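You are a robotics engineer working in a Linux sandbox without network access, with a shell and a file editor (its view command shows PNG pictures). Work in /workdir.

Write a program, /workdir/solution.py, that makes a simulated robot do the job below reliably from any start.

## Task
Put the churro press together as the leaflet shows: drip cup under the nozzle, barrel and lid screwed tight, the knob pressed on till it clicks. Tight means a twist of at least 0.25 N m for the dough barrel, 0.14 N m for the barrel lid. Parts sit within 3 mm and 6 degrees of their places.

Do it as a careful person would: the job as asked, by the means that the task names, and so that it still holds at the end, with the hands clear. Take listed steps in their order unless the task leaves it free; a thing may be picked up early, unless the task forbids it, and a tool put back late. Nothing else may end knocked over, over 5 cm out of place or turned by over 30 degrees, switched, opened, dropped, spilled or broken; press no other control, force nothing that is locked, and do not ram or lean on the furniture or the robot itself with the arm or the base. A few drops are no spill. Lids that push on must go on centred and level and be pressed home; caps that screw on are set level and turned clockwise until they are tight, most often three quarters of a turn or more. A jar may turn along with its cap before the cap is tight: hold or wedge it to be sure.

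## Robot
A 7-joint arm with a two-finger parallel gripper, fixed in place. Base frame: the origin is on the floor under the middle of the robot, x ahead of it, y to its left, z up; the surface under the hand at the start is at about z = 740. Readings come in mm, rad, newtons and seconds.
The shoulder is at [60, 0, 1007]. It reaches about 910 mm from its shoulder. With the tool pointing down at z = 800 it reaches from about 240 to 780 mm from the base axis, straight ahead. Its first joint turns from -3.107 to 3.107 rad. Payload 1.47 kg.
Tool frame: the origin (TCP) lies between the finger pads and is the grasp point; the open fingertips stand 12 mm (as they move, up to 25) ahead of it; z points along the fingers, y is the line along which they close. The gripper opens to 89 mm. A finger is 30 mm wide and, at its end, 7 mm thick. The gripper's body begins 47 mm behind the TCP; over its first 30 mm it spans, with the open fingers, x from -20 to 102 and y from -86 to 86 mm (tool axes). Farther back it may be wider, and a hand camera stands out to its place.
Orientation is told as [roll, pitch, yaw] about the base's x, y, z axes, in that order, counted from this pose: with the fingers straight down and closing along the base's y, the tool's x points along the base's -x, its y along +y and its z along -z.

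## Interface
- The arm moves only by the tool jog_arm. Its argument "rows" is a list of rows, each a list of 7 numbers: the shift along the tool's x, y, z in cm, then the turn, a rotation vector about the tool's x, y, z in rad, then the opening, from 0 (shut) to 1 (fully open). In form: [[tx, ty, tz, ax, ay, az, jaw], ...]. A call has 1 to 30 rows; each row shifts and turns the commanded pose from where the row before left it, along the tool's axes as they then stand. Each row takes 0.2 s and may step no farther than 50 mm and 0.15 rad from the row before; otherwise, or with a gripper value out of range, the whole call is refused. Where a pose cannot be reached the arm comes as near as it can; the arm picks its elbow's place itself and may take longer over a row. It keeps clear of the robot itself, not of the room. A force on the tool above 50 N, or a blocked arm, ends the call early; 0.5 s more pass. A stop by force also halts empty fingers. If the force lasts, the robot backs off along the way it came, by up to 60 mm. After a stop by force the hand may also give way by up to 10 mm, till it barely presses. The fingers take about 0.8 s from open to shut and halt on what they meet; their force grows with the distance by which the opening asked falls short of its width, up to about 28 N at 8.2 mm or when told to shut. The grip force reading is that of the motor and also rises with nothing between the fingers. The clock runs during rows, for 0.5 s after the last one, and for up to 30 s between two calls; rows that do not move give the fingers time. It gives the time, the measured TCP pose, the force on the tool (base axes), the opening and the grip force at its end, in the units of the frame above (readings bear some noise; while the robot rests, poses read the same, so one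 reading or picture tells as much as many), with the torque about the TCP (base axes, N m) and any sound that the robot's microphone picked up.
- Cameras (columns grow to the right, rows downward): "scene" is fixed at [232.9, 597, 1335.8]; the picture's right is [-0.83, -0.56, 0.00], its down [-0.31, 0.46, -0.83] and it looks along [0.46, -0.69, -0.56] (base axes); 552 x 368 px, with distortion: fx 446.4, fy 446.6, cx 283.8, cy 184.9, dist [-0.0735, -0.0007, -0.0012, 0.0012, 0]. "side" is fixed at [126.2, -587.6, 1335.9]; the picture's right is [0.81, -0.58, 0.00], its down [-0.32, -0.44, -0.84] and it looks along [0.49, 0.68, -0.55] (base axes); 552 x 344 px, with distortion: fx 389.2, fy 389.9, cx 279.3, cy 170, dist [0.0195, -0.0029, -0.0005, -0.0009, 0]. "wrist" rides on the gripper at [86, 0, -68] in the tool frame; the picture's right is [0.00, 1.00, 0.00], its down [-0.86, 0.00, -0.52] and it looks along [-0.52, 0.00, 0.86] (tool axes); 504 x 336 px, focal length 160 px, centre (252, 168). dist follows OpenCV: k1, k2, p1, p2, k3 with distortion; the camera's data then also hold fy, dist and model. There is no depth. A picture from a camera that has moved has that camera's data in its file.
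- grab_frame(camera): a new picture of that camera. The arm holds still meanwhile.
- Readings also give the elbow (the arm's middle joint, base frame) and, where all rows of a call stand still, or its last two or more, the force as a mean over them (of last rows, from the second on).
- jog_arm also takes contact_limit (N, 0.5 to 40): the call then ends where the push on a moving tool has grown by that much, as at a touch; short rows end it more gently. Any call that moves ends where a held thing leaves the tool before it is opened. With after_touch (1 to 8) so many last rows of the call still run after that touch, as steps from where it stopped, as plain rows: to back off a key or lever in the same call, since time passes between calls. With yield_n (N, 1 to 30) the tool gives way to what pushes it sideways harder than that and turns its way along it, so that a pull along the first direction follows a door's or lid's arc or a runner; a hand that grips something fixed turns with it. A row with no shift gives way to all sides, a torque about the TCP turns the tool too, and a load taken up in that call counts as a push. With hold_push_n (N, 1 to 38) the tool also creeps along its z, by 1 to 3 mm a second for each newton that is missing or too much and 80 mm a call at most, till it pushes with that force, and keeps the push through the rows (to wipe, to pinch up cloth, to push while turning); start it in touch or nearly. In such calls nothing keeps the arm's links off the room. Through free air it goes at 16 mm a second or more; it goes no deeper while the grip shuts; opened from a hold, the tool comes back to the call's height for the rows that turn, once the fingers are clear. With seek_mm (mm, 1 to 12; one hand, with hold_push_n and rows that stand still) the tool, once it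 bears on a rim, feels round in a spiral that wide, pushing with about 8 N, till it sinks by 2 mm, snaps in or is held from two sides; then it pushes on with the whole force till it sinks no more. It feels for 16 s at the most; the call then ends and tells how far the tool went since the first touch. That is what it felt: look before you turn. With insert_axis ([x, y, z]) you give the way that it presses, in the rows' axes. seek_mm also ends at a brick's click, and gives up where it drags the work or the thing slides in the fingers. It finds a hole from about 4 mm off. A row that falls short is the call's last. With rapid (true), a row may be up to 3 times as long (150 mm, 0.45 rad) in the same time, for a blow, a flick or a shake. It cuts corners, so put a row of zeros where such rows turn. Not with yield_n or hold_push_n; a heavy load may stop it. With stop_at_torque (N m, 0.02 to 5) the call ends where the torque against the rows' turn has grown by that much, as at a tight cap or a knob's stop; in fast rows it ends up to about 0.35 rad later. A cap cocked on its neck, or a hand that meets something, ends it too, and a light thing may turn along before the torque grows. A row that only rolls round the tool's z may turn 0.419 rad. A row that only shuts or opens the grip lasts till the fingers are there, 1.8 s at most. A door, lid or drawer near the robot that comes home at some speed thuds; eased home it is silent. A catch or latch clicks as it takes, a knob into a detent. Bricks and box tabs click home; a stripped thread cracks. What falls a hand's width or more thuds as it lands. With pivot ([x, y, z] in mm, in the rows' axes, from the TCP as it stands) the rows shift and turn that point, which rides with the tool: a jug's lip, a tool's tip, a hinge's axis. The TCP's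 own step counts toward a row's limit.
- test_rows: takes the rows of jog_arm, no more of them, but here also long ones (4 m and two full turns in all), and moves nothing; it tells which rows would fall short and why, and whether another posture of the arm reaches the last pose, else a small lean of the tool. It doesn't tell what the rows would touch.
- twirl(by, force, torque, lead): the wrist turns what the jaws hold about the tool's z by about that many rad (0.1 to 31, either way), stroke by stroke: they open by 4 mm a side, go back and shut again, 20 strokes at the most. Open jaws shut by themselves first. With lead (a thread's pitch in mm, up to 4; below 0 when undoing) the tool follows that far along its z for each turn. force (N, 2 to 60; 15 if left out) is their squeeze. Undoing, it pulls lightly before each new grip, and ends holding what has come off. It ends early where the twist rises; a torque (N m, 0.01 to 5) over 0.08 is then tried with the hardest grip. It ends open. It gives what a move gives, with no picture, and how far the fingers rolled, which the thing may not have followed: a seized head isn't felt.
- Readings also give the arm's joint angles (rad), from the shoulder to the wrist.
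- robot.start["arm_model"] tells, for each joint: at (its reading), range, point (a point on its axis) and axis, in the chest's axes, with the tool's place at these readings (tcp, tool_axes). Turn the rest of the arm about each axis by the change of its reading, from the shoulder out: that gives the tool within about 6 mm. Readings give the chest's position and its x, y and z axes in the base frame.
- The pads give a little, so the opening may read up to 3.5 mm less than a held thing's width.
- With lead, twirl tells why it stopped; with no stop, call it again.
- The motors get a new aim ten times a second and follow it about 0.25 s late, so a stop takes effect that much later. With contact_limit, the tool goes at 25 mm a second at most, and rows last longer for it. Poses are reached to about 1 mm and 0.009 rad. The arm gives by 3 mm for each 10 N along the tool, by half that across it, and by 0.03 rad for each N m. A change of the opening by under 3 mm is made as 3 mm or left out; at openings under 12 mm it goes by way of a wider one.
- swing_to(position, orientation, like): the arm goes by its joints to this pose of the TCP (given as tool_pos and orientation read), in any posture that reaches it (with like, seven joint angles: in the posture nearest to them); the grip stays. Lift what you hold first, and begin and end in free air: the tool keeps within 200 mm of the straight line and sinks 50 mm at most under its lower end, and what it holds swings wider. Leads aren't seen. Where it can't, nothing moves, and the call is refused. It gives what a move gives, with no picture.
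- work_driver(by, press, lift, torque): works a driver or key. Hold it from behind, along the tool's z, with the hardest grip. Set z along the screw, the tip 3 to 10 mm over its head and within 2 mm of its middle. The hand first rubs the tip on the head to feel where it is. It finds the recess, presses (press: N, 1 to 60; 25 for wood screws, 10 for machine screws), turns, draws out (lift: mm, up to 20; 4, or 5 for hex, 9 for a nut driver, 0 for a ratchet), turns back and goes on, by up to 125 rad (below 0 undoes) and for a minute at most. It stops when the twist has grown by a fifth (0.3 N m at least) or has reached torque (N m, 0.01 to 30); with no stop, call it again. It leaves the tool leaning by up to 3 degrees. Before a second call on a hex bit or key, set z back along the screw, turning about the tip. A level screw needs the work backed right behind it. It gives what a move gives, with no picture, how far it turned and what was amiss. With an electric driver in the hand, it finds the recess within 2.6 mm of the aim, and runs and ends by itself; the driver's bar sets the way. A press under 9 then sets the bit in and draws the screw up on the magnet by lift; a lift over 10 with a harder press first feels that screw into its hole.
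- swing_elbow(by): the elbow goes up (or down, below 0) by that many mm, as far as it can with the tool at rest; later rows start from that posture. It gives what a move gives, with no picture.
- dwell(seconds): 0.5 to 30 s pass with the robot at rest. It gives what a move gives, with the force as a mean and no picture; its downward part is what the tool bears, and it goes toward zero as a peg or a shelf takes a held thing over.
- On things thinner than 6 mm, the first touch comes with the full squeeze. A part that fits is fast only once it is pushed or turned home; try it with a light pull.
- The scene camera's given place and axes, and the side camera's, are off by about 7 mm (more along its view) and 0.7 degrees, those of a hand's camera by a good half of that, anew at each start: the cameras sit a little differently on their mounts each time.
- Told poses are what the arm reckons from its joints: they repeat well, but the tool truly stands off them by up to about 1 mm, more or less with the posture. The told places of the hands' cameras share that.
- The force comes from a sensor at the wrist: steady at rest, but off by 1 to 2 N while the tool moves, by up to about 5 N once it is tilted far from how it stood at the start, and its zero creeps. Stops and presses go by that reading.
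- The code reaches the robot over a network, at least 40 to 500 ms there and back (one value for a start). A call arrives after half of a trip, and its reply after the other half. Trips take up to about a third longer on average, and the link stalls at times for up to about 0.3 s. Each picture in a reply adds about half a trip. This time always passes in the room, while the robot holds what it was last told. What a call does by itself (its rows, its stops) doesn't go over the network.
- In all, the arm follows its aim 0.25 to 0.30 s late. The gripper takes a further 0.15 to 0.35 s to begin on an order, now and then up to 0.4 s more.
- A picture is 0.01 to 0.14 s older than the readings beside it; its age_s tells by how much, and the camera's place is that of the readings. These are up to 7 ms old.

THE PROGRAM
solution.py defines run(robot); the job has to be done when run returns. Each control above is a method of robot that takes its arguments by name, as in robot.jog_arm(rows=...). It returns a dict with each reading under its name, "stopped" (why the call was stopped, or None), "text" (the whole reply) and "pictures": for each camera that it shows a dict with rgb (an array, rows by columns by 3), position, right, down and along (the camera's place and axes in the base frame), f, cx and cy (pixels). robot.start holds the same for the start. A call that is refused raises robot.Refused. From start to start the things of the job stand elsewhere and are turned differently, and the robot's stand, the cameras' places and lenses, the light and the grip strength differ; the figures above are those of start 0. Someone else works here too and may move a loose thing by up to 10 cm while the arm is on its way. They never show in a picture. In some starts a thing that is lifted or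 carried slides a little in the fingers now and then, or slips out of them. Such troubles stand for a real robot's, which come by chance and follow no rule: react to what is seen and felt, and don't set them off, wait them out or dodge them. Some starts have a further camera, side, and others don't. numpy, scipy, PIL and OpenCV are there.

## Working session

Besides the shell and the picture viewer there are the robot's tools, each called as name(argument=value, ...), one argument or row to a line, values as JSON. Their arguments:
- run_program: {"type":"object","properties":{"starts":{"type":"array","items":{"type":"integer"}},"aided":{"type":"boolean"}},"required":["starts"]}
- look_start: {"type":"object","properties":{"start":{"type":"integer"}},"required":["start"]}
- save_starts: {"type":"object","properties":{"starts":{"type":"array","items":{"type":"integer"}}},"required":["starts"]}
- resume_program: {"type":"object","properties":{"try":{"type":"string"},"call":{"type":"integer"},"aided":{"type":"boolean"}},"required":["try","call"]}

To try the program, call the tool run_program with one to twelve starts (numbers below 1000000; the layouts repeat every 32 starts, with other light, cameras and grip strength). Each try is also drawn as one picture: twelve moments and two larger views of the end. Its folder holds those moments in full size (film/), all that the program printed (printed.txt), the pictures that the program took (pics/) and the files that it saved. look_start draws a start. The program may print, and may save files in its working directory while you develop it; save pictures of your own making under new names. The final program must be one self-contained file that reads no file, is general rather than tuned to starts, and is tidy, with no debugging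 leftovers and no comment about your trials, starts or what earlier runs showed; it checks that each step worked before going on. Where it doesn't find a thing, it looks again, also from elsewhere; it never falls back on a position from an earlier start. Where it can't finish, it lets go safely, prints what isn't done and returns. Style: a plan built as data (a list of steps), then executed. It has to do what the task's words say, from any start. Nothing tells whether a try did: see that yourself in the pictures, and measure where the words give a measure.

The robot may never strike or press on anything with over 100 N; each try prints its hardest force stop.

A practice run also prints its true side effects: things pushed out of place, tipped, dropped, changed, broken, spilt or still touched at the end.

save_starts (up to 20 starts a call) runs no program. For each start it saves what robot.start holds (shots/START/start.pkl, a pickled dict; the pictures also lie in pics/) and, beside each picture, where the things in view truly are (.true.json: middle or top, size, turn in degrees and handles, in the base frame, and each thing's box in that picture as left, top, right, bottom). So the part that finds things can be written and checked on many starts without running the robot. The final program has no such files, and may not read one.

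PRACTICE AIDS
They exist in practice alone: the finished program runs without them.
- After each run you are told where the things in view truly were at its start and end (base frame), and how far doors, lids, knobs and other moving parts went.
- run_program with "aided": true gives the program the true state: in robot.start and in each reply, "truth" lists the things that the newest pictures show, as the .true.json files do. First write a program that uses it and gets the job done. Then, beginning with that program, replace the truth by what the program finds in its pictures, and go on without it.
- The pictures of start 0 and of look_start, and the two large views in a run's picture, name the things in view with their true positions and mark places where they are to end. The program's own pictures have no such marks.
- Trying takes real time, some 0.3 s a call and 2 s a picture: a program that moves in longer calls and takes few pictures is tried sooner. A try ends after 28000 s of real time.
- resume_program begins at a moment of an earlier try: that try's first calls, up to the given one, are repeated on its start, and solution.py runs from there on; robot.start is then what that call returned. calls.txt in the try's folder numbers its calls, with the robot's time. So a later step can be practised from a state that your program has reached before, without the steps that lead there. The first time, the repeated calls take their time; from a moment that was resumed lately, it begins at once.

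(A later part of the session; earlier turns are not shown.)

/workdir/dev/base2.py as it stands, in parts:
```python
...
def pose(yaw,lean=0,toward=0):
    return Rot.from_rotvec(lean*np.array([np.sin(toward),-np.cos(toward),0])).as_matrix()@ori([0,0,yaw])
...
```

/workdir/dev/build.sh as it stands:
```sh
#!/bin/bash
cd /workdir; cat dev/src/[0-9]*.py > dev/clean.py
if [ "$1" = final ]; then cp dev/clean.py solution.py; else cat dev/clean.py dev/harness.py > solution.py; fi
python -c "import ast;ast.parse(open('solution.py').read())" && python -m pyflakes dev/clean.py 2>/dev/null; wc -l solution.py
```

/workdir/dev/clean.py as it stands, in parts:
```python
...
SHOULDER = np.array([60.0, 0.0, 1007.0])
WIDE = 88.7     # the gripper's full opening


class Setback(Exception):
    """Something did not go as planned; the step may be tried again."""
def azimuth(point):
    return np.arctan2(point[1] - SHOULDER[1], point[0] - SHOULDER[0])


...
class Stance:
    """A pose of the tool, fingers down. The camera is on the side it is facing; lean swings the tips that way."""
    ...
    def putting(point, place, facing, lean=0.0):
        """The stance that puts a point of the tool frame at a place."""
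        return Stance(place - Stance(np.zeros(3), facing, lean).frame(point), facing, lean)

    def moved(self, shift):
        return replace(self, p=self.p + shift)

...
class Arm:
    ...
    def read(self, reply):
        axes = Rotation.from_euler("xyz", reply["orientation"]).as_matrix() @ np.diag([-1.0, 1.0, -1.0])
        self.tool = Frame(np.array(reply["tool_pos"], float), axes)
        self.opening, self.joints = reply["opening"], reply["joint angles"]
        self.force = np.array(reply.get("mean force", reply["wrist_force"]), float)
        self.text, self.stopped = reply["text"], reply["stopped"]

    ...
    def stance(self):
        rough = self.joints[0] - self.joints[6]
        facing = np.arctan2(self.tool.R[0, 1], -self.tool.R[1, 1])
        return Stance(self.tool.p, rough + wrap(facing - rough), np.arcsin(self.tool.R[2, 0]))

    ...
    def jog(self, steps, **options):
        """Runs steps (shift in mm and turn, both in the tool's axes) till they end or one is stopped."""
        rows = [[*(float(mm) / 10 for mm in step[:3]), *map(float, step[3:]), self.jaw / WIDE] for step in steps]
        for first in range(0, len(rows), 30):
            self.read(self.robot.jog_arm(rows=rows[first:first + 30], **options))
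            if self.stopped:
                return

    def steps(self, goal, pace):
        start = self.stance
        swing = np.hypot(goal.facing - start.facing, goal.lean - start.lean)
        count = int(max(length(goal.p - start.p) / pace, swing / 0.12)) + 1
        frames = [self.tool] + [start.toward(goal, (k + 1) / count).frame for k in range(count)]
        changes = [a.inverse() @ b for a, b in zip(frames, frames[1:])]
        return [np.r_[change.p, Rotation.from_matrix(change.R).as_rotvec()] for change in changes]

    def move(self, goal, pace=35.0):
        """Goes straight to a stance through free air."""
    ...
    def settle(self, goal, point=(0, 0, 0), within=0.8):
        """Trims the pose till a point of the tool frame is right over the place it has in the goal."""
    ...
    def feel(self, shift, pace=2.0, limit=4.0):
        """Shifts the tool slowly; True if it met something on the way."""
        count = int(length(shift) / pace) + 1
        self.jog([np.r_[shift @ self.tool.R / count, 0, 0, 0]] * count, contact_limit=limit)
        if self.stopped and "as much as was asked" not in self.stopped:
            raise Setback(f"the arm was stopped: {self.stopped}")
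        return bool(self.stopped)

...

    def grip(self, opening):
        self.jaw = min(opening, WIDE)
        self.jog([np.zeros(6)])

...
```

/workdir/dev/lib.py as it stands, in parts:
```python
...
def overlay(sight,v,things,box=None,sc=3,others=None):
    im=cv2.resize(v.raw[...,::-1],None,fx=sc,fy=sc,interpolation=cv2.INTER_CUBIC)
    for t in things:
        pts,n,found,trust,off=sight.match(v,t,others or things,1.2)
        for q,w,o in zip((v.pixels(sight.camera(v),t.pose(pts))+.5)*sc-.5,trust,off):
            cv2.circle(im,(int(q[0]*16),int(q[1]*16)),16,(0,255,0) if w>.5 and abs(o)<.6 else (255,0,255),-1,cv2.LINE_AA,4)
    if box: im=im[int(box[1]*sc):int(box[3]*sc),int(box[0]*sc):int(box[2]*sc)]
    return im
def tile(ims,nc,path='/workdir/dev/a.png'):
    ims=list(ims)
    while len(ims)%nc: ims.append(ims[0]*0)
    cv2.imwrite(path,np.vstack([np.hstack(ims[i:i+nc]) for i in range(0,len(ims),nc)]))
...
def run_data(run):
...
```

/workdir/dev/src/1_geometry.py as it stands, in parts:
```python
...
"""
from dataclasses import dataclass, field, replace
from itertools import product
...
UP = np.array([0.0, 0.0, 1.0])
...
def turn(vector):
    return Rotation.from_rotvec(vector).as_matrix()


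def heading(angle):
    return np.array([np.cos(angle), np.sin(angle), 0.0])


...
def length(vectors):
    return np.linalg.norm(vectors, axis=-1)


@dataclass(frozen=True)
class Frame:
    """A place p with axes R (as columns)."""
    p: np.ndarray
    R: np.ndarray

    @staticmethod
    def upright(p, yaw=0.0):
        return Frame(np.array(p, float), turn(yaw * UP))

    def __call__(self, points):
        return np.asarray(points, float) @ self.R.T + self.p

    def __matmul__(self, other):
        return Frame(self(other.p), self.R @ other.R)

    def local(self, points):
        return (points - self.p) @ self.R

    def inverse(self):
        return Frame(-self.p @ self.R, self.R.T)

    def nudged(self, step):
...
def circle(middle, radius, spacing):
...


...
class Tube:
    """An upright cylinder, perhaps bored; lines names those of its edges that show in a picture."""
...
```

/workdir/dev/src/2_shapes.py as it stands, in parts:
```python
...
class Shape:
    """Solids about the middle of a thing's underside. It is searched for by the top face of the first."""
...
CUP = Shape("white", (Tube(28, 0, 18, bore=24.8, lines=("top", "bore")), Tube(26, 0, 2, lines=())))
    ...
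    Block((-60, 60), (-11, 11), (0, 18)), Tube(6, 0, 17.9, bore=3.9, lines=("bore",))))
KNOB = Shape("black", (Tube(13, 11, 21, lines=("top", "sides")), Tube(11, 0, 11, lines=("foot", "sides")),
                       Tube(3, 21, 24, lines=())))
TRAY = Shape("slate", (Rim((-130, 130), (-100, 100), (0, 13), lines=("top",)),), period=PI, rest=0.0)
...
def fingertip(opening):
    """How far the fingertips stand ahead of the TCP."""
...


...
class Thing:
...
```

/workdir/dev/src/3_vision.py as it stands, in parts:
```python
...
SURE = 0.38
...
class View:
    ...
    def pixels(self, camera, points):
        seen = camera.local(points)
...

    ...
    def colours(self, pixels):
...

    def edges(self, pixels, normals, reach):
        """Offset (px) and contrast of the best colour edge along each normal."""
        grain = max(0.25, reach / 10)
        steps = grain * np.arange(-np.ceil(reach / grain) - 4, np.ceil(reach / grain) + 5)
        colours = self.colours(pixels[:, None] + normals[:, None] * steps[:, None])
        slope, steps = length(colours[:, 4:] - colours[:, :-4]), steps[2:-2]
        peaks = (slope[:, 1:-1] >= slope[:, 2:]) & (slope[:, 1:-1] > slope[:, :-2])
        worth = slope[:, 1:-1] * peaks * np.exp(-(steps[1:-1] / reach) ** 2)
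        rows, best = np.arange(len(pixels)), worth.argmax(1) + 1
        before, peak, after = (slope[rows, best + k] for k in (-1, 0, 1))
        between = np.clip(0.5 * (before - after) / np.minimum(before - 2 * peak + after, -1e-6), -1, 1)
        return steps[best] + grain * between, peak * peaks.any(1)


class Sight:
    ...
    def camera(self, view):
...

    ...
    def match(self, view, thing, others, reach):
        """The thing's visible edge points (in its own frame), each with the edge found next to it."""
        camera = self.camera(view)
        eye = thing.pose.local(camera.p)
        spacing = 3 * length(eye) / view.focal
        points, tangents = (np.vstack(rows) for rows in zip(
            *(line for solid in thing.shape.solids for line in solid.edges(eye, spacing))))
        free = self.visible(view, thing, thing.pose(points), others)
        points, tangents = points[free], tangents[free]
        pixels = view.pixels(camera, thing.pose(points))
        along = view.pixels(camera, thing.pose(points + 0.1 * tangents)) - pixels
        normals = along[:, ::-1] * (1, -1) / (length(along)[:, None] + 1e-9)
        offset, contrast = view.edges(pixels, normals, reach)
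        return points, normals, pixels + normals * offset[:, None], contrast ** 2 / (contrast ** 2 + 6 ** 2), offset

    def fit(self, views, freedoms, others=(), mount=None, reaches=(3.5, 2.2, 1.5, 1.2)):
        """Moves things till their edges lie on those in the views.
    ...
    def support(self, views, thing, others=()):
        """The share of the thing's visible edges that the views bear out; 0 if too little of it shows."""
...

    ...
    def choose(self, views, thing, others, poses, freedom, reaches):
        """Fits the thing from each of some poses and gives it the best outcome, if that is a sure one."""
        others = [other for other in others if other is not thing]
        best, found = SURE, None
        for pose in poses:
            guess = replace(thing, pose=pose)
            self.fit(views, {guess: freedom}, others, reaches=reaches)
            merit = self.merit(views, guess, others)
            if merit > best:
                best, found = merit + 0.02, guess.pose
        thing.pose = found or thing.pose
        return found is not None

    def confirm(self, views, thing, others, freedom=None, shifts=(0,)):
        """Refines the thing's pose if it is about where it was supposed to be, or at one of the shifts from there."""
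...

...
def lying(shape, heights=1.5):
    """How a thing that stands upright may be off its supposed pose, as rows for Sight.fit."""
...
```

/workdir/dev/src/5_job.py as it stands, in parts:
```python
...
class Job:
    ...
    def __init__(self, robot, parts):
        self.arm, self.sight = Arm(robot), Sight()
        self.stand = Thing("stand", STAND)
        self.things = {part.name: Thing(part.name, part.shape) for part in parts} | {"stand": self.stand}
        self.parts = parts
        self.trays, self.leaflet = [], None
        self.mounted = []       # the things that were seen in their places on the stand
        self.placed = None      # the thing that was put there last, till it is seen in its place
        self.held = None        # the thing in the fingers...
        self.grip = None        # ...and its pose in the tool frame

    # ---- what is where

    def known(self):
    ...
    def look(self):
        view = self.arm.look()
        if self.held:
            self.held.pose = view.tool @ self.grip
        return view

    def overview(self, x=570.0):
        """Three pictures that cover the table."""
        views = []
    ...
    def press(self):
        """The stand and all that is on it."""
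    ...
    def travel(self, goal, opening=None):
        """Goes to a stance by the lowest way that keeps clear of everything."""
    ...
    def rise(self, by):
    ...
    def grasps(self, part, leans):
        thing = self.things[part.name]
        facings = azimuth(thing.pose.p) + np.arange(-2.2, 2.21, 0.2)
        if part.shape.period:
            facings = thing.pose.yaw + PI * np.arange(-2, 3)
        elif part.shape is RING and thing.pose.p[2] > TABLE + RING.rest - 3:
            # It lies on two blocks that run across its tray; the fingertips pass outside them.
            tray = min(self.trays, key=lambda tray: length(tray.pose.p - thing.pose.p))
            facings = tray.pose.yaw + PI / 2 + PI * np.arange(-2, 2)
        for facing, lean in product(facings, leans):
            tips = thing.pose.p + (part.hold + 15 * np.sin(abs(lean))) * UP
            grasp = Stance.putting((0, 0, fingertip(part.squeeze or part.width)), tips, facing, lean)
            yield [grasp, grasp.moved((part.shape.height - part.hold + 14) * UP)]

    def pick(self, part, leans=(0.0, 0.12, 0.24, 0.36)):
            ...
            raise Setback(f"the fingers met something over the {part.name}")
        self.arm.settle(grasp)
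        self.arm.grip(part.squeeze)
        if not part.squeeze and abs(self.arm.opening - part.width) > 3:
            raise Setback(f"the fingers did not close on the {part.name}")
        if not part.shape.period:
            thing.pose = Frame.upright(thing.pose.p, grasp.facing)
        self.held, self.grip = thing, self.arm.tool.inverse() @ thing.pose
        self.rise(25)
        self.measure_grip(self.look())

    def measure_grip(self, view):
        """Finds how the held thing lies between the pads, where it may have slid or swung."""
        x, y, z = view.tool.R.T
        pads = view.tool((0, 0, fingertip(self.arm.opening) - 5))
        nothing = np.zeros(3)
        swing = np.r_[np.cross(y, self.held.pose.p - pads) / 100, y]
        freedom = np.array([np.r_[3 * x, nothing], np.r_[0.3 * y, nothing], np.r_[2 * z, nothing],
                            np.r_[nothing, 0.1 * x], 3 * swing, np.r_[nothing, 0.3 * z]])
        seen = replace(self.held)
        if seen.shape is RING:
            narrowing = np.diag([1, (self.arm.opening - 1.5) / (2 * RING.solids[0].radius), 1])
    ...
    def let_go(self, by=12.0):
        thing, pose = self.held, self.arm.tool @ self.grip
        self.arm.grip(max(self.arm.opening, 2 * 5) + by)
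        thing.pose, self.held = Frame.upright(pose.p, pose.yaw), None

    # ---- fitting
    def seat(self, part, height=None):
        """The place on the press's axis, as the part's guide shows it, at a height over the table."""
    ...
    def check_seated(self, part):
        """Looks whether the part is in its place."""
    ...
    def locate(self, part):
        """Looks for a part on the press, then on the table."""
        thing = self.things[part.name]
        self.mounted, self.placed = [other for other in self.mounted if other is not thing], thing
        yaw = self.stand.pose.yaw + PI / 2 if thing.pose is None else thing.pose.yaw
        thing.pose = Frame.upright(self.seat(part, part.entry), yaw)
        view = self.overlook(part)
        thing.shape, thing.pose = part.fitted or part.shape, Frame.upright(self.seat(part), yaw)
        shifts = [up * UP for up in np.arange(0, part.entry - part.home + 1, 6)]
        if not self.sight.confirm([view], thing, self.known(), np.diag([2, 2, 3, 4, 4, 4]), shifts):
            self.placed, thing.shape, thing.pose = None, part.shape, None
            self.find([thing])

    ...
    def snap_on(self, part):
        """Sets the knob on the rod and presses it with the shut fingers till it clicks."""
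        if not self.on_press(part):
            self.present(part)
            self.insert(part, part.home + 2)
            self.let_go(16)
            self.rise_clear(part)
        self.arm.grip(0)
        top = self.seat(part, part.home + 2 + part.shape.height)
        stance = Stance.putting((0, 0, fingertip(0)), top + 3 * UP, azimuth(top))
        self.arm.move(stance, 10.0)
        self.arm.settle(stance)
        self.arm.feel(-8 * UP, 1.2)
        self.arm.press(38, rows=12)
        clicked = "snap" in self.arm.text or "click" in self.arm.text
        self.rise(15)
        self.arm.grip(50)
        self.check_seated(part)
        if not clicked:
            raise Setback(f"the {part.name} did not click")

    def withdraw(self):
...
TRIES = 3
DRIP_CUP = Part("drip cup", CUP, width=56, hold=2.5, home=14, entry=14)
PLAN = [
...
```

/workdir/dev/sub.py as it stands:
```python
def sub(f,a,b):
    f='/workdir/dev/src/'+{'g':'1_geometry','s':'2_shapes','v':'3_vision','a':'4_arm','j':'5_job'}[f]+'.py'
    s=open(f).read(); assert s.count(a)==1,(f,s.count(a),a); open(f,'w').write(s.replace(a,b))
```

```bash
cd /workdir; ls runs | tail -12; cut -c1-200 runs/026_start3/log.txt | sed -n '/== pick drip/,$p' | head -90
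```

```text
016_start1
017_start1
018_start1
019_start1
020_start1
021_start1
022_start1
023_start1
024_start1
025_start1
026_start1
026_start3
== pick drip cup
#16 jog_2  t32.5 [673.2, -69.9, 950.3] [-0.002, 0.0, -1.796] F[0.2, -0.3, -0.2] o88.8 g0.1  
#17 jog_17  t36.5 [565.0, -320.1, 952.4] [-0.005, 0.306, 2.574] F[0.4, -0.1, 0.3] o88.8 g0.1  
#18 jog_1  t37.9 [563.0, -321.4, 944.7] [0.002, 0.299, 2.576] F[0.3, -0.1, 0.3] o78.0 g0.0  
#19 PIC 6
     confirm drip cup ok 0.87/0.74 [ 570.1 -325.6  744.6] y0.0 tilt0.0 d[ 0.8 -1.7  0.2] err[ 0.1 -0.6  0.6] true[570.0, -325.0, 753.0] y-90 tilt0
     confirm barrel lid ok 0.87/0.79 [ 570.2 -412.8  744.4] y0.0 tilt0.0 d[ 1.  -1.6  0.2] err[ 0.2 -0.8  0.9] true[570.0, -412.0, 753.0] y-90 tilt0
     confirm cross handle ok 0.95/0.74 [ 660.6 -371.   743.4] y-90.0 tilt0.0 d[ 0.4 -1.6  0. ] err[ 0.6 -1.  -0.6] true[660.0, -370.0, 753.0] y-90 tilt0
     confirm top knob ok 0.63/0.48 [ 728.  -370.9  741.1] y0.0 tilt0.0 d[ 0.7  0.5 -0.2] err[ 1.  -0.9 -2.9] true[727.0, -370.0, 756.0] y-90 tilt0
#20 jog_4  t39.8 [564.4, -322.5, 801.7] [0.002, 0.296, 2.576] F[0.2, 0.0, 0.1] o78.0 g0.0  
#21 PIC 7
     confirm drip cup ok 0.88/0.80 [ 570.3 -325.5  745.7] y0.0 tilt0.0 d[0.2 0.1 1.1] err[ 0.3 -0.5  1.7] true[570.0, -325.0, 753.0] y-90 tilt0
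#22 jog_2  t41.0 [564.2, -322.3, 802.4] [0.002, 0.299, 2.576] F[0.0, -0.1, 0.2] o78.0 g0.1  
#23 jog_8 {'contact_limit': 5.0} t43.2 [564.2, -322.3, 773.1] [0.002, 0.297, 2.576] F[0.3, -0.1, 0.3] o78.0 g0.0  
#24 jog_1  t45.2 [564.4, -322.3, 773.3] [0.0, 0.304, 2.576] F[0.38, 0.0, 0.34] o54.8 g27.5  
#25 jog_3  t46.4 [564.1, -321.7, 797.5] [0.0, 0.304, 2.576] F[0.1, 0.0, -0.4] o54.8 g27.7  
#26 PIC 8
     confirm drip cup ok 0.84/0.63 0.84/0.63 0.28/0.65 0.27/0.61 0.25/0.62 [ 571.  -325.6  770.3] y-32.6 tilt0.1 d[-0.1 -0.4  0. ] err[ 1.  -0.7  2.3] true[570.0, -325.0, 777.0] y-90 tilt0
#27 jog_18  t51.0 [665.9, -175.7, 870.8] [0.0, 0.302, -1.592] F[0.0, -0.1, -0.5] o54.8 g26.9  
#28 PIC 9
     confirm drip cup ok 0.81/0.48 0.81/0.48 0.32/0.33 0.25/0.25 0.28/0.21 [ 665.9 -168.6  843.4] y88.5 tilt0.0 d[ 0.   0.1 -0.1] err[0.9 0.4 1.4] true[665.0, -169.0, 851.0] y31 tilt0
     confirm press ok 0.77/0.66 [668.5 -95.4 740.9] y-91.2 tilt0.0 d[0.2 0.1 0.9] err[ 0.1 -0.4  0.9] true[668.0, -113.0, 787.0] y-1 tilt0
#29 jog_3  t53.1 [667.3, -176.7, 803.7] [0.0, 0.302, -1.595] F[0.2, 0.0, -0.2] o54.8 g27.4  
#30 PIC 10
     confirm drip cup ok 0.81/0.43 0.81/0.43 0.26/0.29 0.26/0.24 0.26/0.23 [ 667.5 -169.3  776.4] y88.4 tilt0.1 d[0.  0.  0.1] err[ 0.5 -0.3  2.4] true[667.0, -169.0, 783.0] y31 tilt0
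     confirm press ok 0.79/0.84 [668.7 -94.9 741.3] y-91.0 tilt0.0 d[0.2 0.5 1.3] err[0.3 0.1 1.3] true[668.0, -113.0, 787.0] y-1 tilt0
#31 jog_3  t54.7 [666.5, -162.0, 786.4] [0.0, 0.302, -1.585] F[0.0, -0.4, 0.0] o54.8 g27.7  
#32 jog_5 {'contact_limit': 4.0} t56.5 [667.1, -162.5, 783.1] [0.0, 0.302, -1.586] F[0.2, 0.1, 0.5] o54.8 g28.1 stopped in row 5: the force on the tool changed by as much as was asked; the commanded p
== let_go 
#33 jog_1  t58.0 [666.2, -162.3, 782.9] [0.0, 0.302, -1.586] F[0.08, 0.17, 0.23] o66.4 g0.1  
#34 jog_7  t60.0 [667.0, -211.0, 785.8] [0.0, 0.302, -1.586] F[0.3, 0.2, -0.1] o66.4 g0.0  
#35 jog_1  t61.6 [667.1, -211.1, 786.1] [0.0, 0.302, -1.586] F[0.25, 0.22, -0.07] o20.0 g0.0  
#36 jog_8  t63.9 [667.2, -175.4, 785.5] [0.002, 0.302, -1.586] F[0.4, -0.1, -0.1] o20.0 g0.0  
#37 jog_7  t65.9 [667.7, -148.0, 785.2] [0.0, 0.302, -1.586] F[0.3, -0.2, -0.2] o20.0 g0.1  
#38 jog_6 {'contact_limit': 4.0} t67.8 [667.5, -141.9, 786.1] [0.0, 0.302, -1.586] F[0.1, 0.1, 0.0] o20.0 g0.0  
#39 jog_4  t69.2 [667.3, -175.5, 785.0] [-0.002, 0.293, -1.597] F[0.2, 0.2, 0.1] o20.0 g0.0  
== check_seated drip cup
#40 jog_3  t70.6 [666.9, -174.7, 876.6] [-0.002, 0.293, -1.595] F[0.5, 0.3, 0.1] o20.0 g0.0  
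#41 jog_27  t76.6 [668.5, -135.2, 876.2] [-0.002, -0.004, 1.553] F[0.1, -0.2, -0.1] o20.0 g0.0  
#42 jog_1  t78.0 [668.5, -134.4, 876.7] [0.0, -0.004, 1.552] F[0.3, 0.1, 0.1] o88.8 g0.1  
#43 PIC 11
     confirm press ok 0.75/0.61 [668.8 -96.2 741.5] y-91.1 tilt0.0 d[ 0.2 -1.3  1.5] err[ 0.5 -1.2  1.5] true[668.0, -113.0, 787.0] y-1 tilt0
     confirm drip cup FAILED 0.68/0.11 [668.8 -96.2 754. ] y88.9 tilt0.0 d[0. 0. 0.] err[ 0.8 -1.2  0. ] true[668.0, -95.0, 763.0] y32 tilt0
!!!! SETBACK the drip cup is not seated
== recover drip cup
#44 jog_1  t79.1 [668.5, -134.4, 876.6] [0.0, -0.004, 1.552] F[0.29, 0.15, -0.03] o88.8 g0.0  
#45 jog_4  t80.5 [667.8, -134.3, 915.8] [0.0, -0.004, 1.552] F[0.3, 0.3, -0.1] o88.8 g0.0  
== locate drip cup
#46 jog_1  t81.4 [669.6, -137.0, 878.6] [0.0, 0.005, 1.552] F[0.7, 0.6, 1.0] o88.8 g0.2  
#47 PIC 12
     confirm press ok 0.73/0.60 [666.6 -95.3 737.7] y-91.2 tilt0.0 d[-2.2  0.9 -2.3] err[-1.8 -0.3 -2.3] true[668.0, -113.0, 787.0] y-1 tilt0
     confirm drip cup FAILED 0.65/0.10 [666.6 -95.3 754. ] y88.9 tilt0.0 d[0. 0. 0.] err[-1.4 -0.3  0. ] true[668.0, -95.0, 763.0] y32 tilt0
== find 
#48 jog_3  t83.0 [667.7, -136.4, 986.1] [-0.007, 0.009, 1.551] F[0.6, -0.1, 0.3] o88.8 g0.0  
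#49 jog_14  t86.6 [569.8, -190.5, 983.9] [-0.007, 0.338, 3.138] F[0.6, 0.4, 0.3] o88.8 g0.1  
#50 jog_1  t87.4 [570.4, -189.5, 985.4] [0.005, 0.344, -3.138] F[0.4, 0.2, 0.2] o88.8 g0.1  
#51 PIC 13
#52 jog_5  t89.4 [568.0, 0.9, 985.8] [-0.004, 0.34, -3.138] F[0.6, 0.6, 0.3] o88.8 g0.1  
#53 PIC 14
#54 jog_5  t91.2 [569.7, 189.7, 984.6] [-0.002, 0.337, 3.135] F[0.4, 0.6, -0.1] o88.8 g0.1  
#55 PIC 15
     search drip cup FAILED 0.27/0.52
#56 jog_2  t94.6 [518.9, 188.5, 984.3] [0.0, 0.338, -3.135] F[0.6, 0.6, 0.2] o88.8 g0.0  
#57 PIC 16
#58 jog_5  t96.3 [518.8, -0.1, 985.1] [0.002, 0.346, -3.142] F[0.6, 0.4, 0.1] o88.8 g0.1  
#59 PIC 17
#60 jog_5  t98.1 [519.6, -189.8, 985.0] [-0.004, 0.335, 3.141] F[0.4, 0.2, 0.3] o88.8 g0.1  
#61 PIC 18
     search drip cup FAILED 0.20/0.51
#62 jog_3  t101.4 [620.3, -189.2, 986.2] [0.011, 0.34, -3.14] F[0.8, 0.3, 0.1] o88.8 g0.1  
#63 PIC 19
#64 jog_5  t103.2 [618.4, -0.8, 985.3] [-0.002, 0.345, -3.138] F[0.6, 0.7, 0.0] o88.8 g0.0  
#65 PIC 20
#66 jog_5  t105.3 [618.7, 190.1, 985.5] [-0.005, 0.339, 3.136] F[0.9, 0.3, 0.2] o88.8 g0.0  
#67 PIC 21
     search drip cup FAILED 0.28/0.47 0.28/0.42
!!!! SETBACK not found: drip cup
== recover drip cup
#68 jog_1  t108.2 [618.8, 190.0, 985.6] [-0.005, 0.339, 3.136] F[0.78, 0.27, 0.16] o88.8 g0.0  
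#69 jog_4  t109.7 [618.6, 190.0, 1025.3] [0.003, 0.335, 3.14] F[0.7, 0.2, 0.1] o88.8 g0.0  
== locate drip cup
#70 jog_14  t113.3 [666.4, -136.0, 1024.7] [-0.001, -0.001, 1.552] F[0.5, 0.0, -0.1] o88.8 g0.0  
#71 jog_4  t114.9 [666.1, -134.4, 875.8] [-0.001, 0.0, 1.553] F[0.4, 0.1, -0.1] o88.8 g0.1  
#72 PIC 22
     confirm press ok 0.72/0.61 [668.9 -96.1 741.5] y-91.0 tilt0.0 d[ 2.3 -0.8  1.5] err[ 0.6 -1.1  1.5] true[668.0, -113.0, 787.0] y-1 tilt0
     confirm drip cup FAILED 0.48/0.03 [668.9 -96.1 754. ] y-1.2 tilt0.0 d[0. 0. 0.] err[ 0.9 -1.1  0. ] true[668.0, -95.0, 763.0] y32 tilt0
== find 
#73 jog_3  t116.3 [665.6, -134.2, 983.6] [0.0, 0.0, 1.553] F[0.5, 0.5, -0.8] o88.3 g0.1  
#74 jog_14  t119.7 [570.1, -190.2, 986.2] [-0.002, 0.341, 3.14] F[0.6, 0.4, 0.3] o88.8 g0.2  
#75 jog_1  t120.6 [570.2, -190.3, 985.2] [-0.003, 0.339, 3.138] F[0.8, 0.4, 0.2] o88.8 g0.1  
```

```bash
cd /workdir; cat > /tmp/k.py <<'E'
exec(open('dev/lib.py').read())
V,F=run_data('026_start1')
ims=[]
for k in (61,62,63,64):
    f=[f for f in F if f['k']==k and f['name']=='top knob'][0]
    v=f['views'][-1]; t=f['T']['top knob']
    c=v.pixels(f['S'].camera(v),t.pose((0,0,12)))
    box=(int(c[0]-40),int(c[1]-40),int(c[0]+40),int(c[1]+40))
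    raw=v.raw[box[1]:box[3],box[0]:box[2],::-1]
    g=(255*(raw/255.)**0.5).astype(np.uint8)
    ims.append(cv2.resize(g,None,fx=5,fy=5,interpolation=cv2.INTER_CUBIC))
    ims.append(overlay(f['S'],v,[t],box,5,list(f['T'].values())))
tile(ims,4)
print([t for t in V[61].truth if 'knob' in t['name']])
E
python /tmp/k.py
```

```text
[{'name': 'top knob', 'centre': [727.0, -270.0, 756.0], 'size': [26.0, 26.0, 24.0], 'yaw': -90.0, 'tilt': 0, 'foot_top_z': [744.0, 768.0]}]
```

View /workdir/dev/a.png

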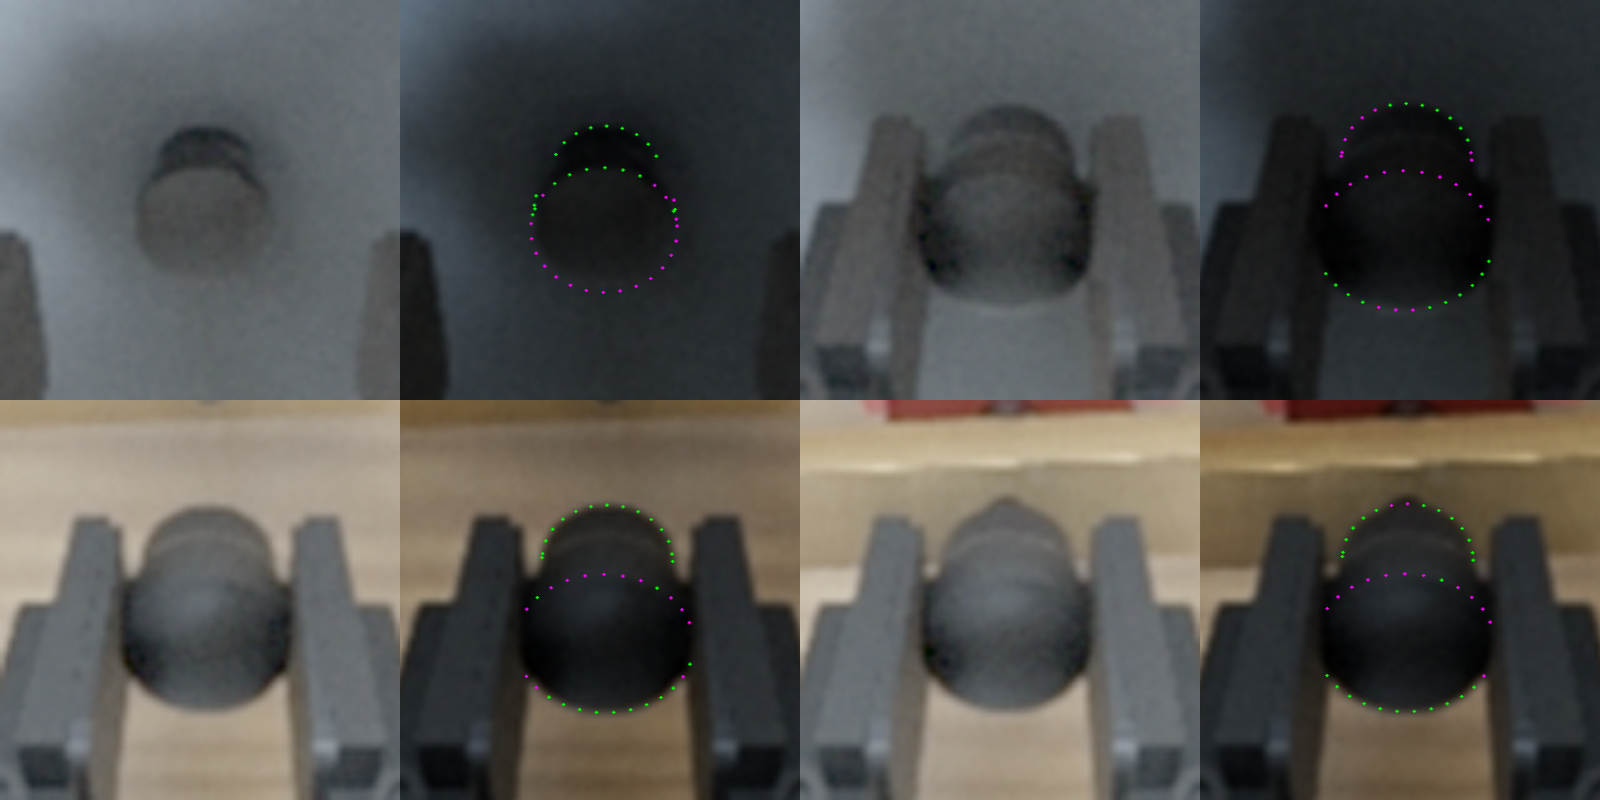

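```bash
cd /workdir; cat > /tmp/k.py <<'E'
exec(open('dev/lib.py').read())
V,F=run_data('026_start1')
ims=[]
for k in (61,63,71,78):
    f=[f for f in F if f['k']==k and f['name']=='top knob'][0]
    v=f['views'][-1]; tr=[t for t in v.truth if 'knob' in t['name']][0]; print(tr)
    cam=f['S'].camera(v); p=np.array(tr['centre'])-(0,0,12)+(0,0.8,0)
    c=v.pixels(cam,p+(0,0,12)); R=28
    box=(int(c[0]-R),int(c[1]-R),int(c[0]+R),int(c[1]+R)); sc=8
    raw=v.raw[box[1]:box[3],box[0]:box[2],::-1].astype(float)
    g=np.clip(255*(raw/np.percentile(raw,97))**0.7,0,255).astype(np.uint8)
    im=cv2.resize(g,None,fx=sc,fy=sc,interpolation=cv2.INTER_CUBIC); ims.append(im.copy())
    if k<70:
      for r,z,col in ((9,0,(0,0,255)),(9,6,(0,255,0)),(13,16,(255,0,0)),(0.5,24,(0,255,255))):
        pts=circle(p+z*UP,r,1)[0]
        for q in (v.pixels(cam,pts)-box[:2]+.5)*sc-.5: cv2.circle(im,(int(q[0]),int(q[1])),1,col,-1)
      ims.append(im)
tile(ims,3)
E
python /tmp/k.py
```

```text
{'name': 'top knob', 'centre': [727.0, -270.0, 756.0], 'size': [26.0, 26.0, 24.0], 'yaw': -90.0, 'tilt': 0, 'foot_top_z': [744.0, 768.0]}
{'name': 'top knob', 'centre': [636.0, -30.0, 1034.0], 'size': [26.0, 26.0, 24.0], 'yaw': -94.0, 'tilt': 0, 'foot_top_z': [1022.0, 1046.0]}
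{'name': 'top knob', 'centre': [760.0, 28.0, 753.0], 'size': [26.0, 26.0, 24.0], 'yaw': -18.0, 'tilt': 82, 'foot_top_z': [738.0, 767.0]}
{'name': 'top knob', 'centre': [760.0, 28.0, 753.0], 'size': [26.0, 26.0, 24.0], 'yaw': -18.0, 'tilt': 82, 'foot_top_z': [738.0, 767.0]}
```

View /workdir/dev/a.png

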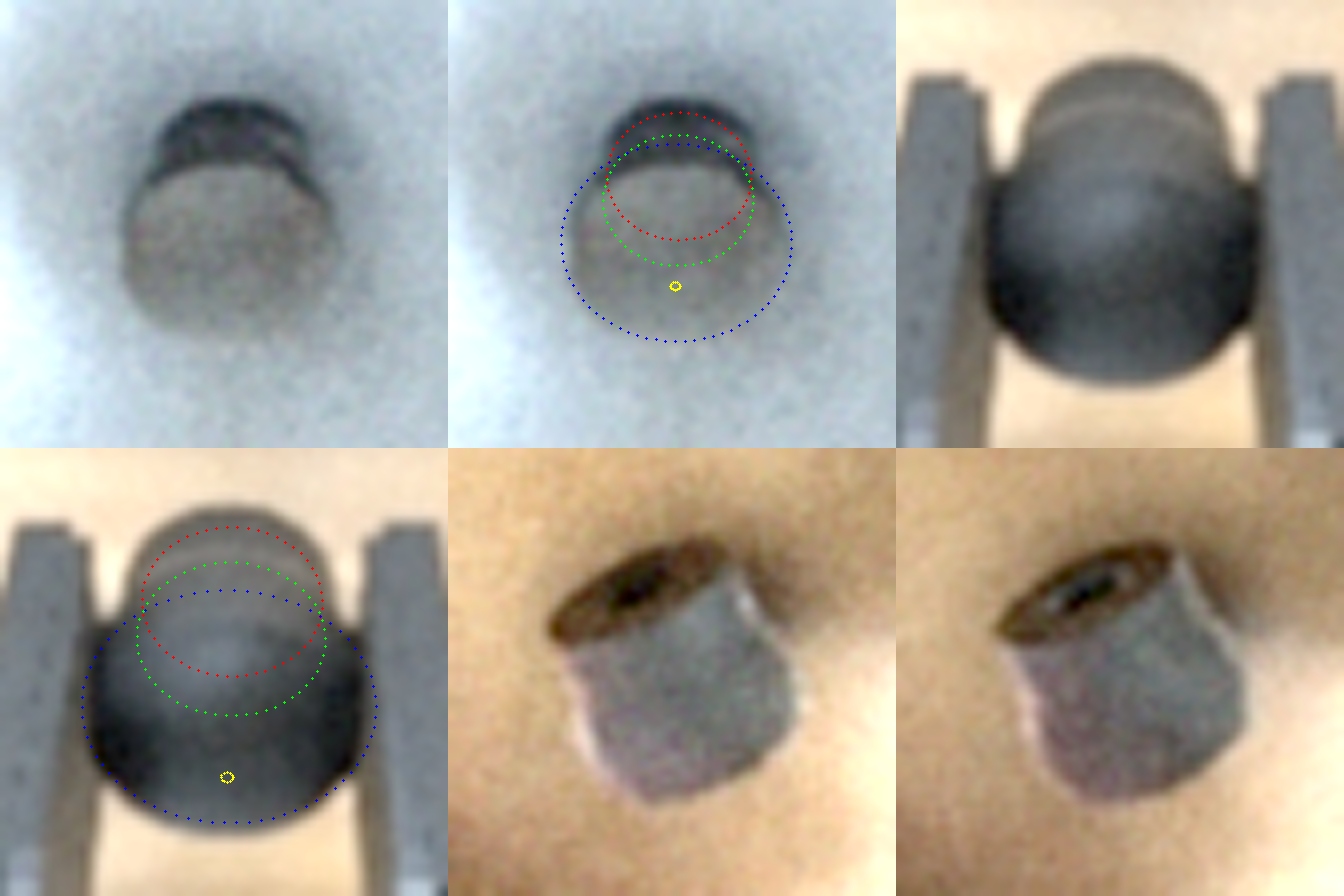

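```bash
cd /workdir; cat > /tmp/e.py <<'E'
exec(open('dev/sub.py').read())
sub('g','''@dataclass(frozen=True)
class Block:''','''@dataclass(frozen=True)
class Ball(Tube):
    """A flattened ball that fills a cylinder."""

    def unit(self, points, grow=0.0):
        half = (self.top - self.bottom) / 2
        return (points - (self.top - half) * UP) / (np.array([self.radius, self.radius, half]) + grow)

    def edges(self, eye, spacing):
        eye, half = self.unit(eye), (self.top - self.bottom) / 2
        axes = Rotation.align_vectors([eye], [UP])[0].as_matrix().T * (self.radius, self.radius, half)
        points, tangents = circle(UP / length(eye), np.sqrt(1 - length(eye) ** -2), spacing / self.radius)
        return [(points @ axes + (self.top - half) * UP, tangents @ axes)]

    def hides(self, points, eye, grow):
        start, way = self.unit(points, grow), self.unit(eye, grow) - self.unit(points, grow)
        nearest = np.clip(-(start * way).sum(1) / (way * way).sum(1), 0, 1)
        return length(start + nearest[:, None] * way) < 1


@dataclass(frozen=True)
class Block:''')
E
python /tmp/e.py
cat > /tmp/k.py <<'E'
exec(open('dev/lib.py').read())
from scipy.optimize import least_squares, minimize
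V,F=run_data('026_start1')
def shape(x): return Shape('black',(Ball(x[0],x[1],x[2]),Tube(x[3],0,x[4],lines=('foot','sides'))))
C=[]
for k in (60,61,63,64,71,78,73,80):
    f=[f for f in F if f['k']==k and f['name']=='top knob'][0]
    v=f['views'][-1]; tr=[t for t in v.truth if 'knob' in t['name']][0]
    C.append((k,f,v,tr))
def poses(x):
    out=[]
    for k,f,v,tr in C:
        t=Thing('k',shape(x)); best=None
        if tr['tilt']<5: P=[Frame.upright(np.array(tr['centre'])-(0,0,12)+(0,.8,0))]; fr=np.diag([1,1,.3,0,0,0])
        else:
            P=[Frame(np.array(tr['centre'],float),turn(a*UP)@turn((0,np.radians(b),0)))@Frame.upright((0,0,-12)) for a in np.arange(0,6.3,.4) for b in (82,)] if k not in MEM else [MEM[k]]; fr=np.diag([1,1,1,3,3,3])
        for p in P:
            t.pose=p; f['S'].fit([v],{t:fr},[],reaches=(2.2,1.5,1.2)); s=f['S'].support([v],t)
            if best is None or s>best[0]: best=(s,t.pose)
        if tr['tilt']>5 and k not in MEM: MEM[k]=best[1]
        out.append(best)
    return out
MEM={}
def cost(x): return -np.mean([s for s,p in poses(x)])
r=minimize(cost,[12.3,7,24.5,10,6],method='Nelder-Mead',options=dict(maxfev=160,initial_simplex=np.array([12.3,7,24.5,10,6])+np.vstack([np.zeros(5),np.diag([.4,1.5,.7,.4,2])])))
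print(r.x,r.fun); ims=[]
for (k,f,v,tr),(s,p) in zip(C,poses(r.x)):
    t=Thing('k',shape(r.x),p); print(k,round(s,2),p((0,0,12))-tr['centre'],round(np.degrees(p.tilt)))
    c=v.pixels(f['S'].camera(v),p((0,0,12))); R=28; box=(int(c[0]-R),int(c[1]-R),int(c[0]+R),int(c[1]+R))
    ims.append(overlay(f['S'],v,[t],box,6))
tile(ims,4)
E
python /tmp/k.py
```

```text
[13.12  6.68 24.14 10.68  8.39] -0.5745000439570382
60 0.71 [-0.05  0.23 -0.  ] 0
61 0.4 [ 0.3   0.72 -0.03] 0
63 0.75 [0.8 1.1 0. ] 0
64 0.72 [ 0.89  0.49 -0.06] 0
71 0.51 [ 0.24  0.79 -0.92] 83
78 0.55 [ 0.39  0.69 -0.73] 83
73 0.46 [ 0.04  0.79 -0.9 ] 83
80 0.5 [ 0.23  0.58 -0.43] 82
```

View /workdir/dev/a.png

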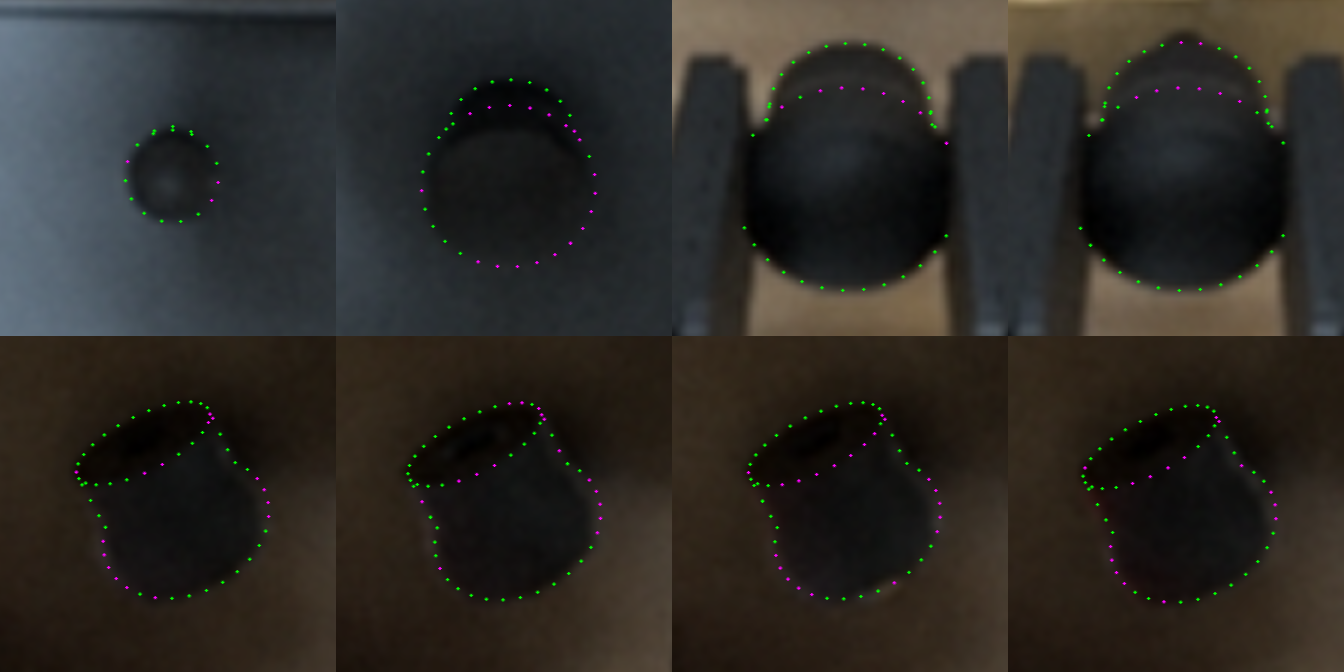

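```bash
cd /workdir; cat > /tmp/e.py <<'E'
exec(open('dev/sub.py').read())
sub('s','''KNOB = Shape("black", (Tube(13, 11, 21, lines=("top", "sides")), Tube(11, 0, 11, lines=("foot", "sides")),
                       Tube(3, 21, 24, lines=())))''','''KNOB = Shape("black", (Ball(13, 6.7, 24), Tube(10.6, 0, 8.4, lines=("foot", "sides"))))''')
sub('g','''    """A flattened ball that fills a cylinder."""''','''    """A flattened ball that fills a cylinder; the lowest part of its outline does not show."""''')
sub('g','''        return [(points @ axes + (self.top - half) * UP, tangents @ axes)]''','''        shows = points @ axes[:, 2] > -0.27 * half
        return [(points[shows] @ axes + (self.top - half) * UP, tangents[shows] @ axes)]''')
sub('v','''        """Offset (px) and contrast of the best colour edge along each normal."""''','''        """Offset (px) of the best colour edge along each normal, and how far it can be trusted (0 to 1)."""''')
sub('v','''        return steps[best] + grain * between, peak * peaks.any(1)''','''        faint = K0 + K1 * colours.mean((1, 2))
        return steps[best] + grain * between, peaks.any(1) * peak ** 2 / (peak ** 2 + faint ** 2)''')
sub('v','''        offset, contrast = view.edges(pixels, normals, reach)
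        return points, normals, pixels + normals * offset[:, None], contrast ** 2 / (contrast ** 2 + 6 ** 2), offset''','''        offset, trust = view.edges(pixels, normals, reach)
        return points, normals, pixels + normals * offset[:, None], trust, offset''')
E
python /tmp/e.py
cat > /tmp/k.py <<'E'
exec(open('dev/lib.py').read())
import collections
rng=np.random.default_rng(0)
K0,K1=6,0
R=collections.defaultdict(list)
KS=((6,0),(2.5,.03),(3,.04),(2,.05))
for run in ('026_start1','026_start3','025_start1'):
    try: V,F=run_data(run)
    except Exception as e: print(run,e); continue
    for f in F:
        if not f['ok'] or f['kind']!='confirm' or f['k']>64: continue
        t=f['T'][f['name']]; S=f['S']; o=[x for x in f['T'].values() if x is not t]
        if t.name=='top knob':
            tr=[x for x in f['views'][-1].truth if x['name']==t.name][0]; t.pose=Frame.upright(np.array(tr['centre'])-(0,0,12)); S.fit(f['views'],{t:lying(KNOB,.5)},o)
        p=t.pose; K0,K1=6,0; bad=[]
        for a in rng.uniform(0,6.28,3):
            g=replace(t,pose=Frame(p.p+rng.uniform(7,14)*heading(a),p.R)); S.fit(f['views'],{g:lying(g.shape)},o,reaches=(3.5,2.2,1.5,1.2))
            if length(g.pose.p-p.p)>4: bad.append(g)
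        row=[]
        for K0,K1 in KS: row.append((S.support(f['views'],t,o),max([S.support(f['views'],g,o) for g in bad],default=np.nan)))
        R[t.name].append(row)
for n,r in R.items():
    r=np.array(r); print(f'{n:14}',len(r),' | '.join(f"{r[:,k,0].min():.2f} {np.median(r[:,k,0]):.2f} / {np.nanmedian(r[:,k,1]):.2f} {np.nanmax(r[:,k,1]):.2f}" for k in range(len(KS))))
E
python /tmp/k.py 2>&1 | grep -v Warn
```

```text
press          28 0.47 0.61 / 0.28 0.41 | 0.47 0.64 / 0.29 0.45 | 0.45 0.61 / 0.27 0.42 | 0.45 0.62 / 0.28 0.43
drip cup       17 0.65 0.78 / 0.24 0.50 | 0.66 0.79 / 0.27 0.52 | 0.65 0.77 / 0.24 0.51 | 0.65 0.77 / 0.24 0.52
barrel lid     19 0.58 0.66 / 0.19 0.30 | 0.66 0.69 / 0.21 0.32 | 0.63 0.67 / 0.18 0.31 | 0.64 0.67 / 0.18 0.31
cross handle   21 0.64 0.74 / 0.53 0.70 | 0.64 0.75 / 0.52 0.69 | 0.61 0.74 / 0.51 0.68 | 0.61 0.74 / 0.50 0.68
top knob       13 0.47 0.71 / 0.24 0.33 | 0.60 0.72 / 0.29 0.37 | 0.57 0.72 / 0.28 0.33 | 0.60 0.72 / 0.28 0.35
star nozzle    12 0.45 0.70 / 0.18 0.33 | 0.61 0.73 / 0.21 0.37 | 0.56 0.70 / 0.19 0.35 | 0.61 0.71 / 0.20 0.37
sealing ring   14 0.23 0.59 / 0.27 0.38 | 0.26 0.61 / 0.30 0.38 | 0.25 0.60 / 0.28 0.36 | 0.25 0.60 / 0.29 0.36
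dough barrel   19 0.50 0.64 / 0.25 0.38 | 0.50 0.66 / 0.26 0.39 | 0.50 0.63 / 0.24 0.37 | 0.49 0.64 / 0.25 0.38
plunger        18 0.53 0.68 / 0.31 0.55 | 0.57 0.68 / 0.32 0.55 | 0.54 0.66 / 0.29 0.54 | 0.55 0.66 / 0.29 0.54
stand          17 0.42 0.61 / 0.30 0.47 | 0.43 0.62 / 0.29 0.47 | 0.40 0.59 / 0.27 0.45 | 0.40 0.60 / 0.27 0.45
```

```bash
cd /workdir; cat > /tmp/e.py <<'E'
exec(open('dev/sub.py').read())
sub('v','K0 + K1 *','2.2 + 0.045 *')
sub('v','''        best, found = SURE, None
        for pose in poses:
            guess = replace(thing, pose=pose)
            self.fit(views, {guess: freedom}, others, reaches=reaches)
            merit = self.merit(views, guess, others)
            if merit > best:
                best, found = merit + 0.02, guess.pose
        thing.pose = found or thing.pose
        return found is not None
''','''        best, found = -1.0, None
        for pose in poses:
            guess = replace(thing, pose=pose)
            self.fit(views, {guess: freedom}, others, reaches=reaches)
            merit = self.merit(views, guess, others)
            if merit > best + 0.04:
                best, found = merit, guess.pose
        if best >= SURE:
            thing.pose = found
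        return best >= SURE
''')
sub('v','''"""Fits the thing from each of some poses and gives it the best outcome, if that is a sure one."""''','''"""Fits the thing from some poses, the likeliest first, and gives it the best outcome if that is a sure one."""''')
sub('a','''    def grip(self, opening):''','''    def bear_down(self, force):
        """Goes on down, against the arm's own give, till it pushes with about that force."""
        depth = GIVE * (force - self.force[2])
        self.jog([np.r_[-depth / 3 * UP @ self.tool.R, 0, 0, 0]] * 3 + [np.zeros(6)] * 2)

    def heard(self, *sounds):
        return any(sound in line for line in self.text.splitlines() if "heard" in line for sound in sounds)

    def grip(self, opening):''')
sub('a','''WIDE = 88.7     # the gripper's full opening''','''WIDE = 88.7     # the gripper's full opening
GIVE = 0.29     # mm that the arm gives along the tool for each newton''')
sub('j','''        self.rise(25)
        self.measure_grip(self.look())

    def measure_grip(self, view):''','''        self.rise(25)
        if not self.still_held(part):
            raise Setback(f"the {part.name} did not come up with the hand")

    def still_held(self, part):
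        """Whether the fingers have the part: by their opening, or for one that they squash, by a picture."""
        try:
            self.measure_grip(self.look())
            return True
        except Setback:
            return not part.squeeze and abs(self.arm.opening - part.width) < 3

    def measure_grip(self, view):''')
sub('j','''        if self.held:
            try:
                self.measure_grip(self.look())
            except Setback:
                self.held = None
        if not self.held:''','''        if self.held and not self.still_held(part):
            self.held = None
        if not self.held:''')
sub('j','''        shifts = [up * UP for up in np.arange(0, part.entry - part.home + 1, 6)]
        if not self.sight.confirm([view], thing, self.known(), np.diag([2, 2, 3, 4, 4, 4]), shifts):''','''        freedom, shifts = np.diag([2, 2, 3, 4, 4, 4]), [up * UP for up in np.arange(0, part.entry - part.home + 1, 6)]
        if part.shape is CUP:
            freedom, shifts = lying(CUP, 0), [way * self.stand.pose.R[:, 0] for way in range(0, 70, 8)]
        if not self.sight.confirm([view], thing, self.known(), freedom, shifts):''')
sub('j','''        thing = self.things[part.name]
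        thing.pose = Frame.upright(self.seat(part), thing.pose.yaw)
        self.placed = thing
''','''        thing = self.things[part.name]
        thing.shape, thing.pose = part.fitted or part.shape, Frame.upright(self.seat(part), thing.pose.yaw)
        self.placed = thing
''')
sub('j','''        self.arm.grip(max(self.arm.opening, 2 * 5) + by)
        thing.pose, self.held = Frame.upright(pose.p, pose.yaw), None
''','''        self.arm.grip(self.arm.opening + by)
        thing.pose, self.held = Frame.upright(pose.p, pose.yaw), None
''')
sub('j','''        stance = Stance.putting((0, 0, fingertip(0)), top + 3 * UP, azimuth(top))
        self.arm.move(stance, 10.0)
        self.arm.settle(stance)
        self.arm.feel(-8 * UP, 1.2)
        self.arm.press(38, rows=12)
        clicked = "snap" in self.arm.text or "click" in self.arm.text
        self.rise(15)
        self.arm.grip(50)
        self.check_seated(part)
        if not clicked:
            raise Setback(f"the {part.name} did not click")
''','''        stance = Stance.putting((0, 0, fingertip(0)), top + 6 * UP, azimuth(top))
        self.travel(stance)
        self.arm.settle(stance)
        if not self.arm.feel(-13 * UP, 1.2):
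            raise Setback(f"the {part.name} is not on the rod")
        for force in (15, 25, 33, 40, 46):
            if not self.clicked:
                self.arm.bear_down(force)
                self.clicked = self.arm.heard("snap", "click")
        self.arm.move(stance.moved(6 * UP), 6.0)
        self.check_seated(part)
        if not self.clicked:
            raise Setback(f"the {part.name} did not click")
''')
sub('j','''        self.grip = None        # ...and its pose in the tool frame
''','''        self.grip = None        # ...and its pose in the tool frame
        self.clicked = False    # whether the knob was heard to snap home
''')
sub('j','''hold=2.5, home=14, entry=14)''','''hold=2.5, home=14, entry=14, fitted=replace(CUP, shiny=True))''')
sub('g','from dataclasses import dataclass, field, replace','from dataclasses import dataclass, replace')
E
python /tmp/e.py; dev/build.sh; ls runs/026_start1; cat runs/026_start1/printed.txt | head
```

```text
1427 solution.py
calls.txt
film
film.png
fits.pkl
log.txt
pics
printed.txt
shots.pkl
solution.py
start.pkl
While trying to screw the barrel lid tight: the arm was stopped: stopped in row 3: the held thing left the tool; the commanded pose is now the measured one
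While trying to press the top knob on till it clicks: the top knob is not seated
While trying to press the top knob on till it clicks: the top knob does not stay where it was seen
While trying to press the top knob on till it clicks: the top knob does not stay where it was seen
Not done: press the top knob on till it clicks; take the hand away
calls 390 pics 96 cpu 64
```

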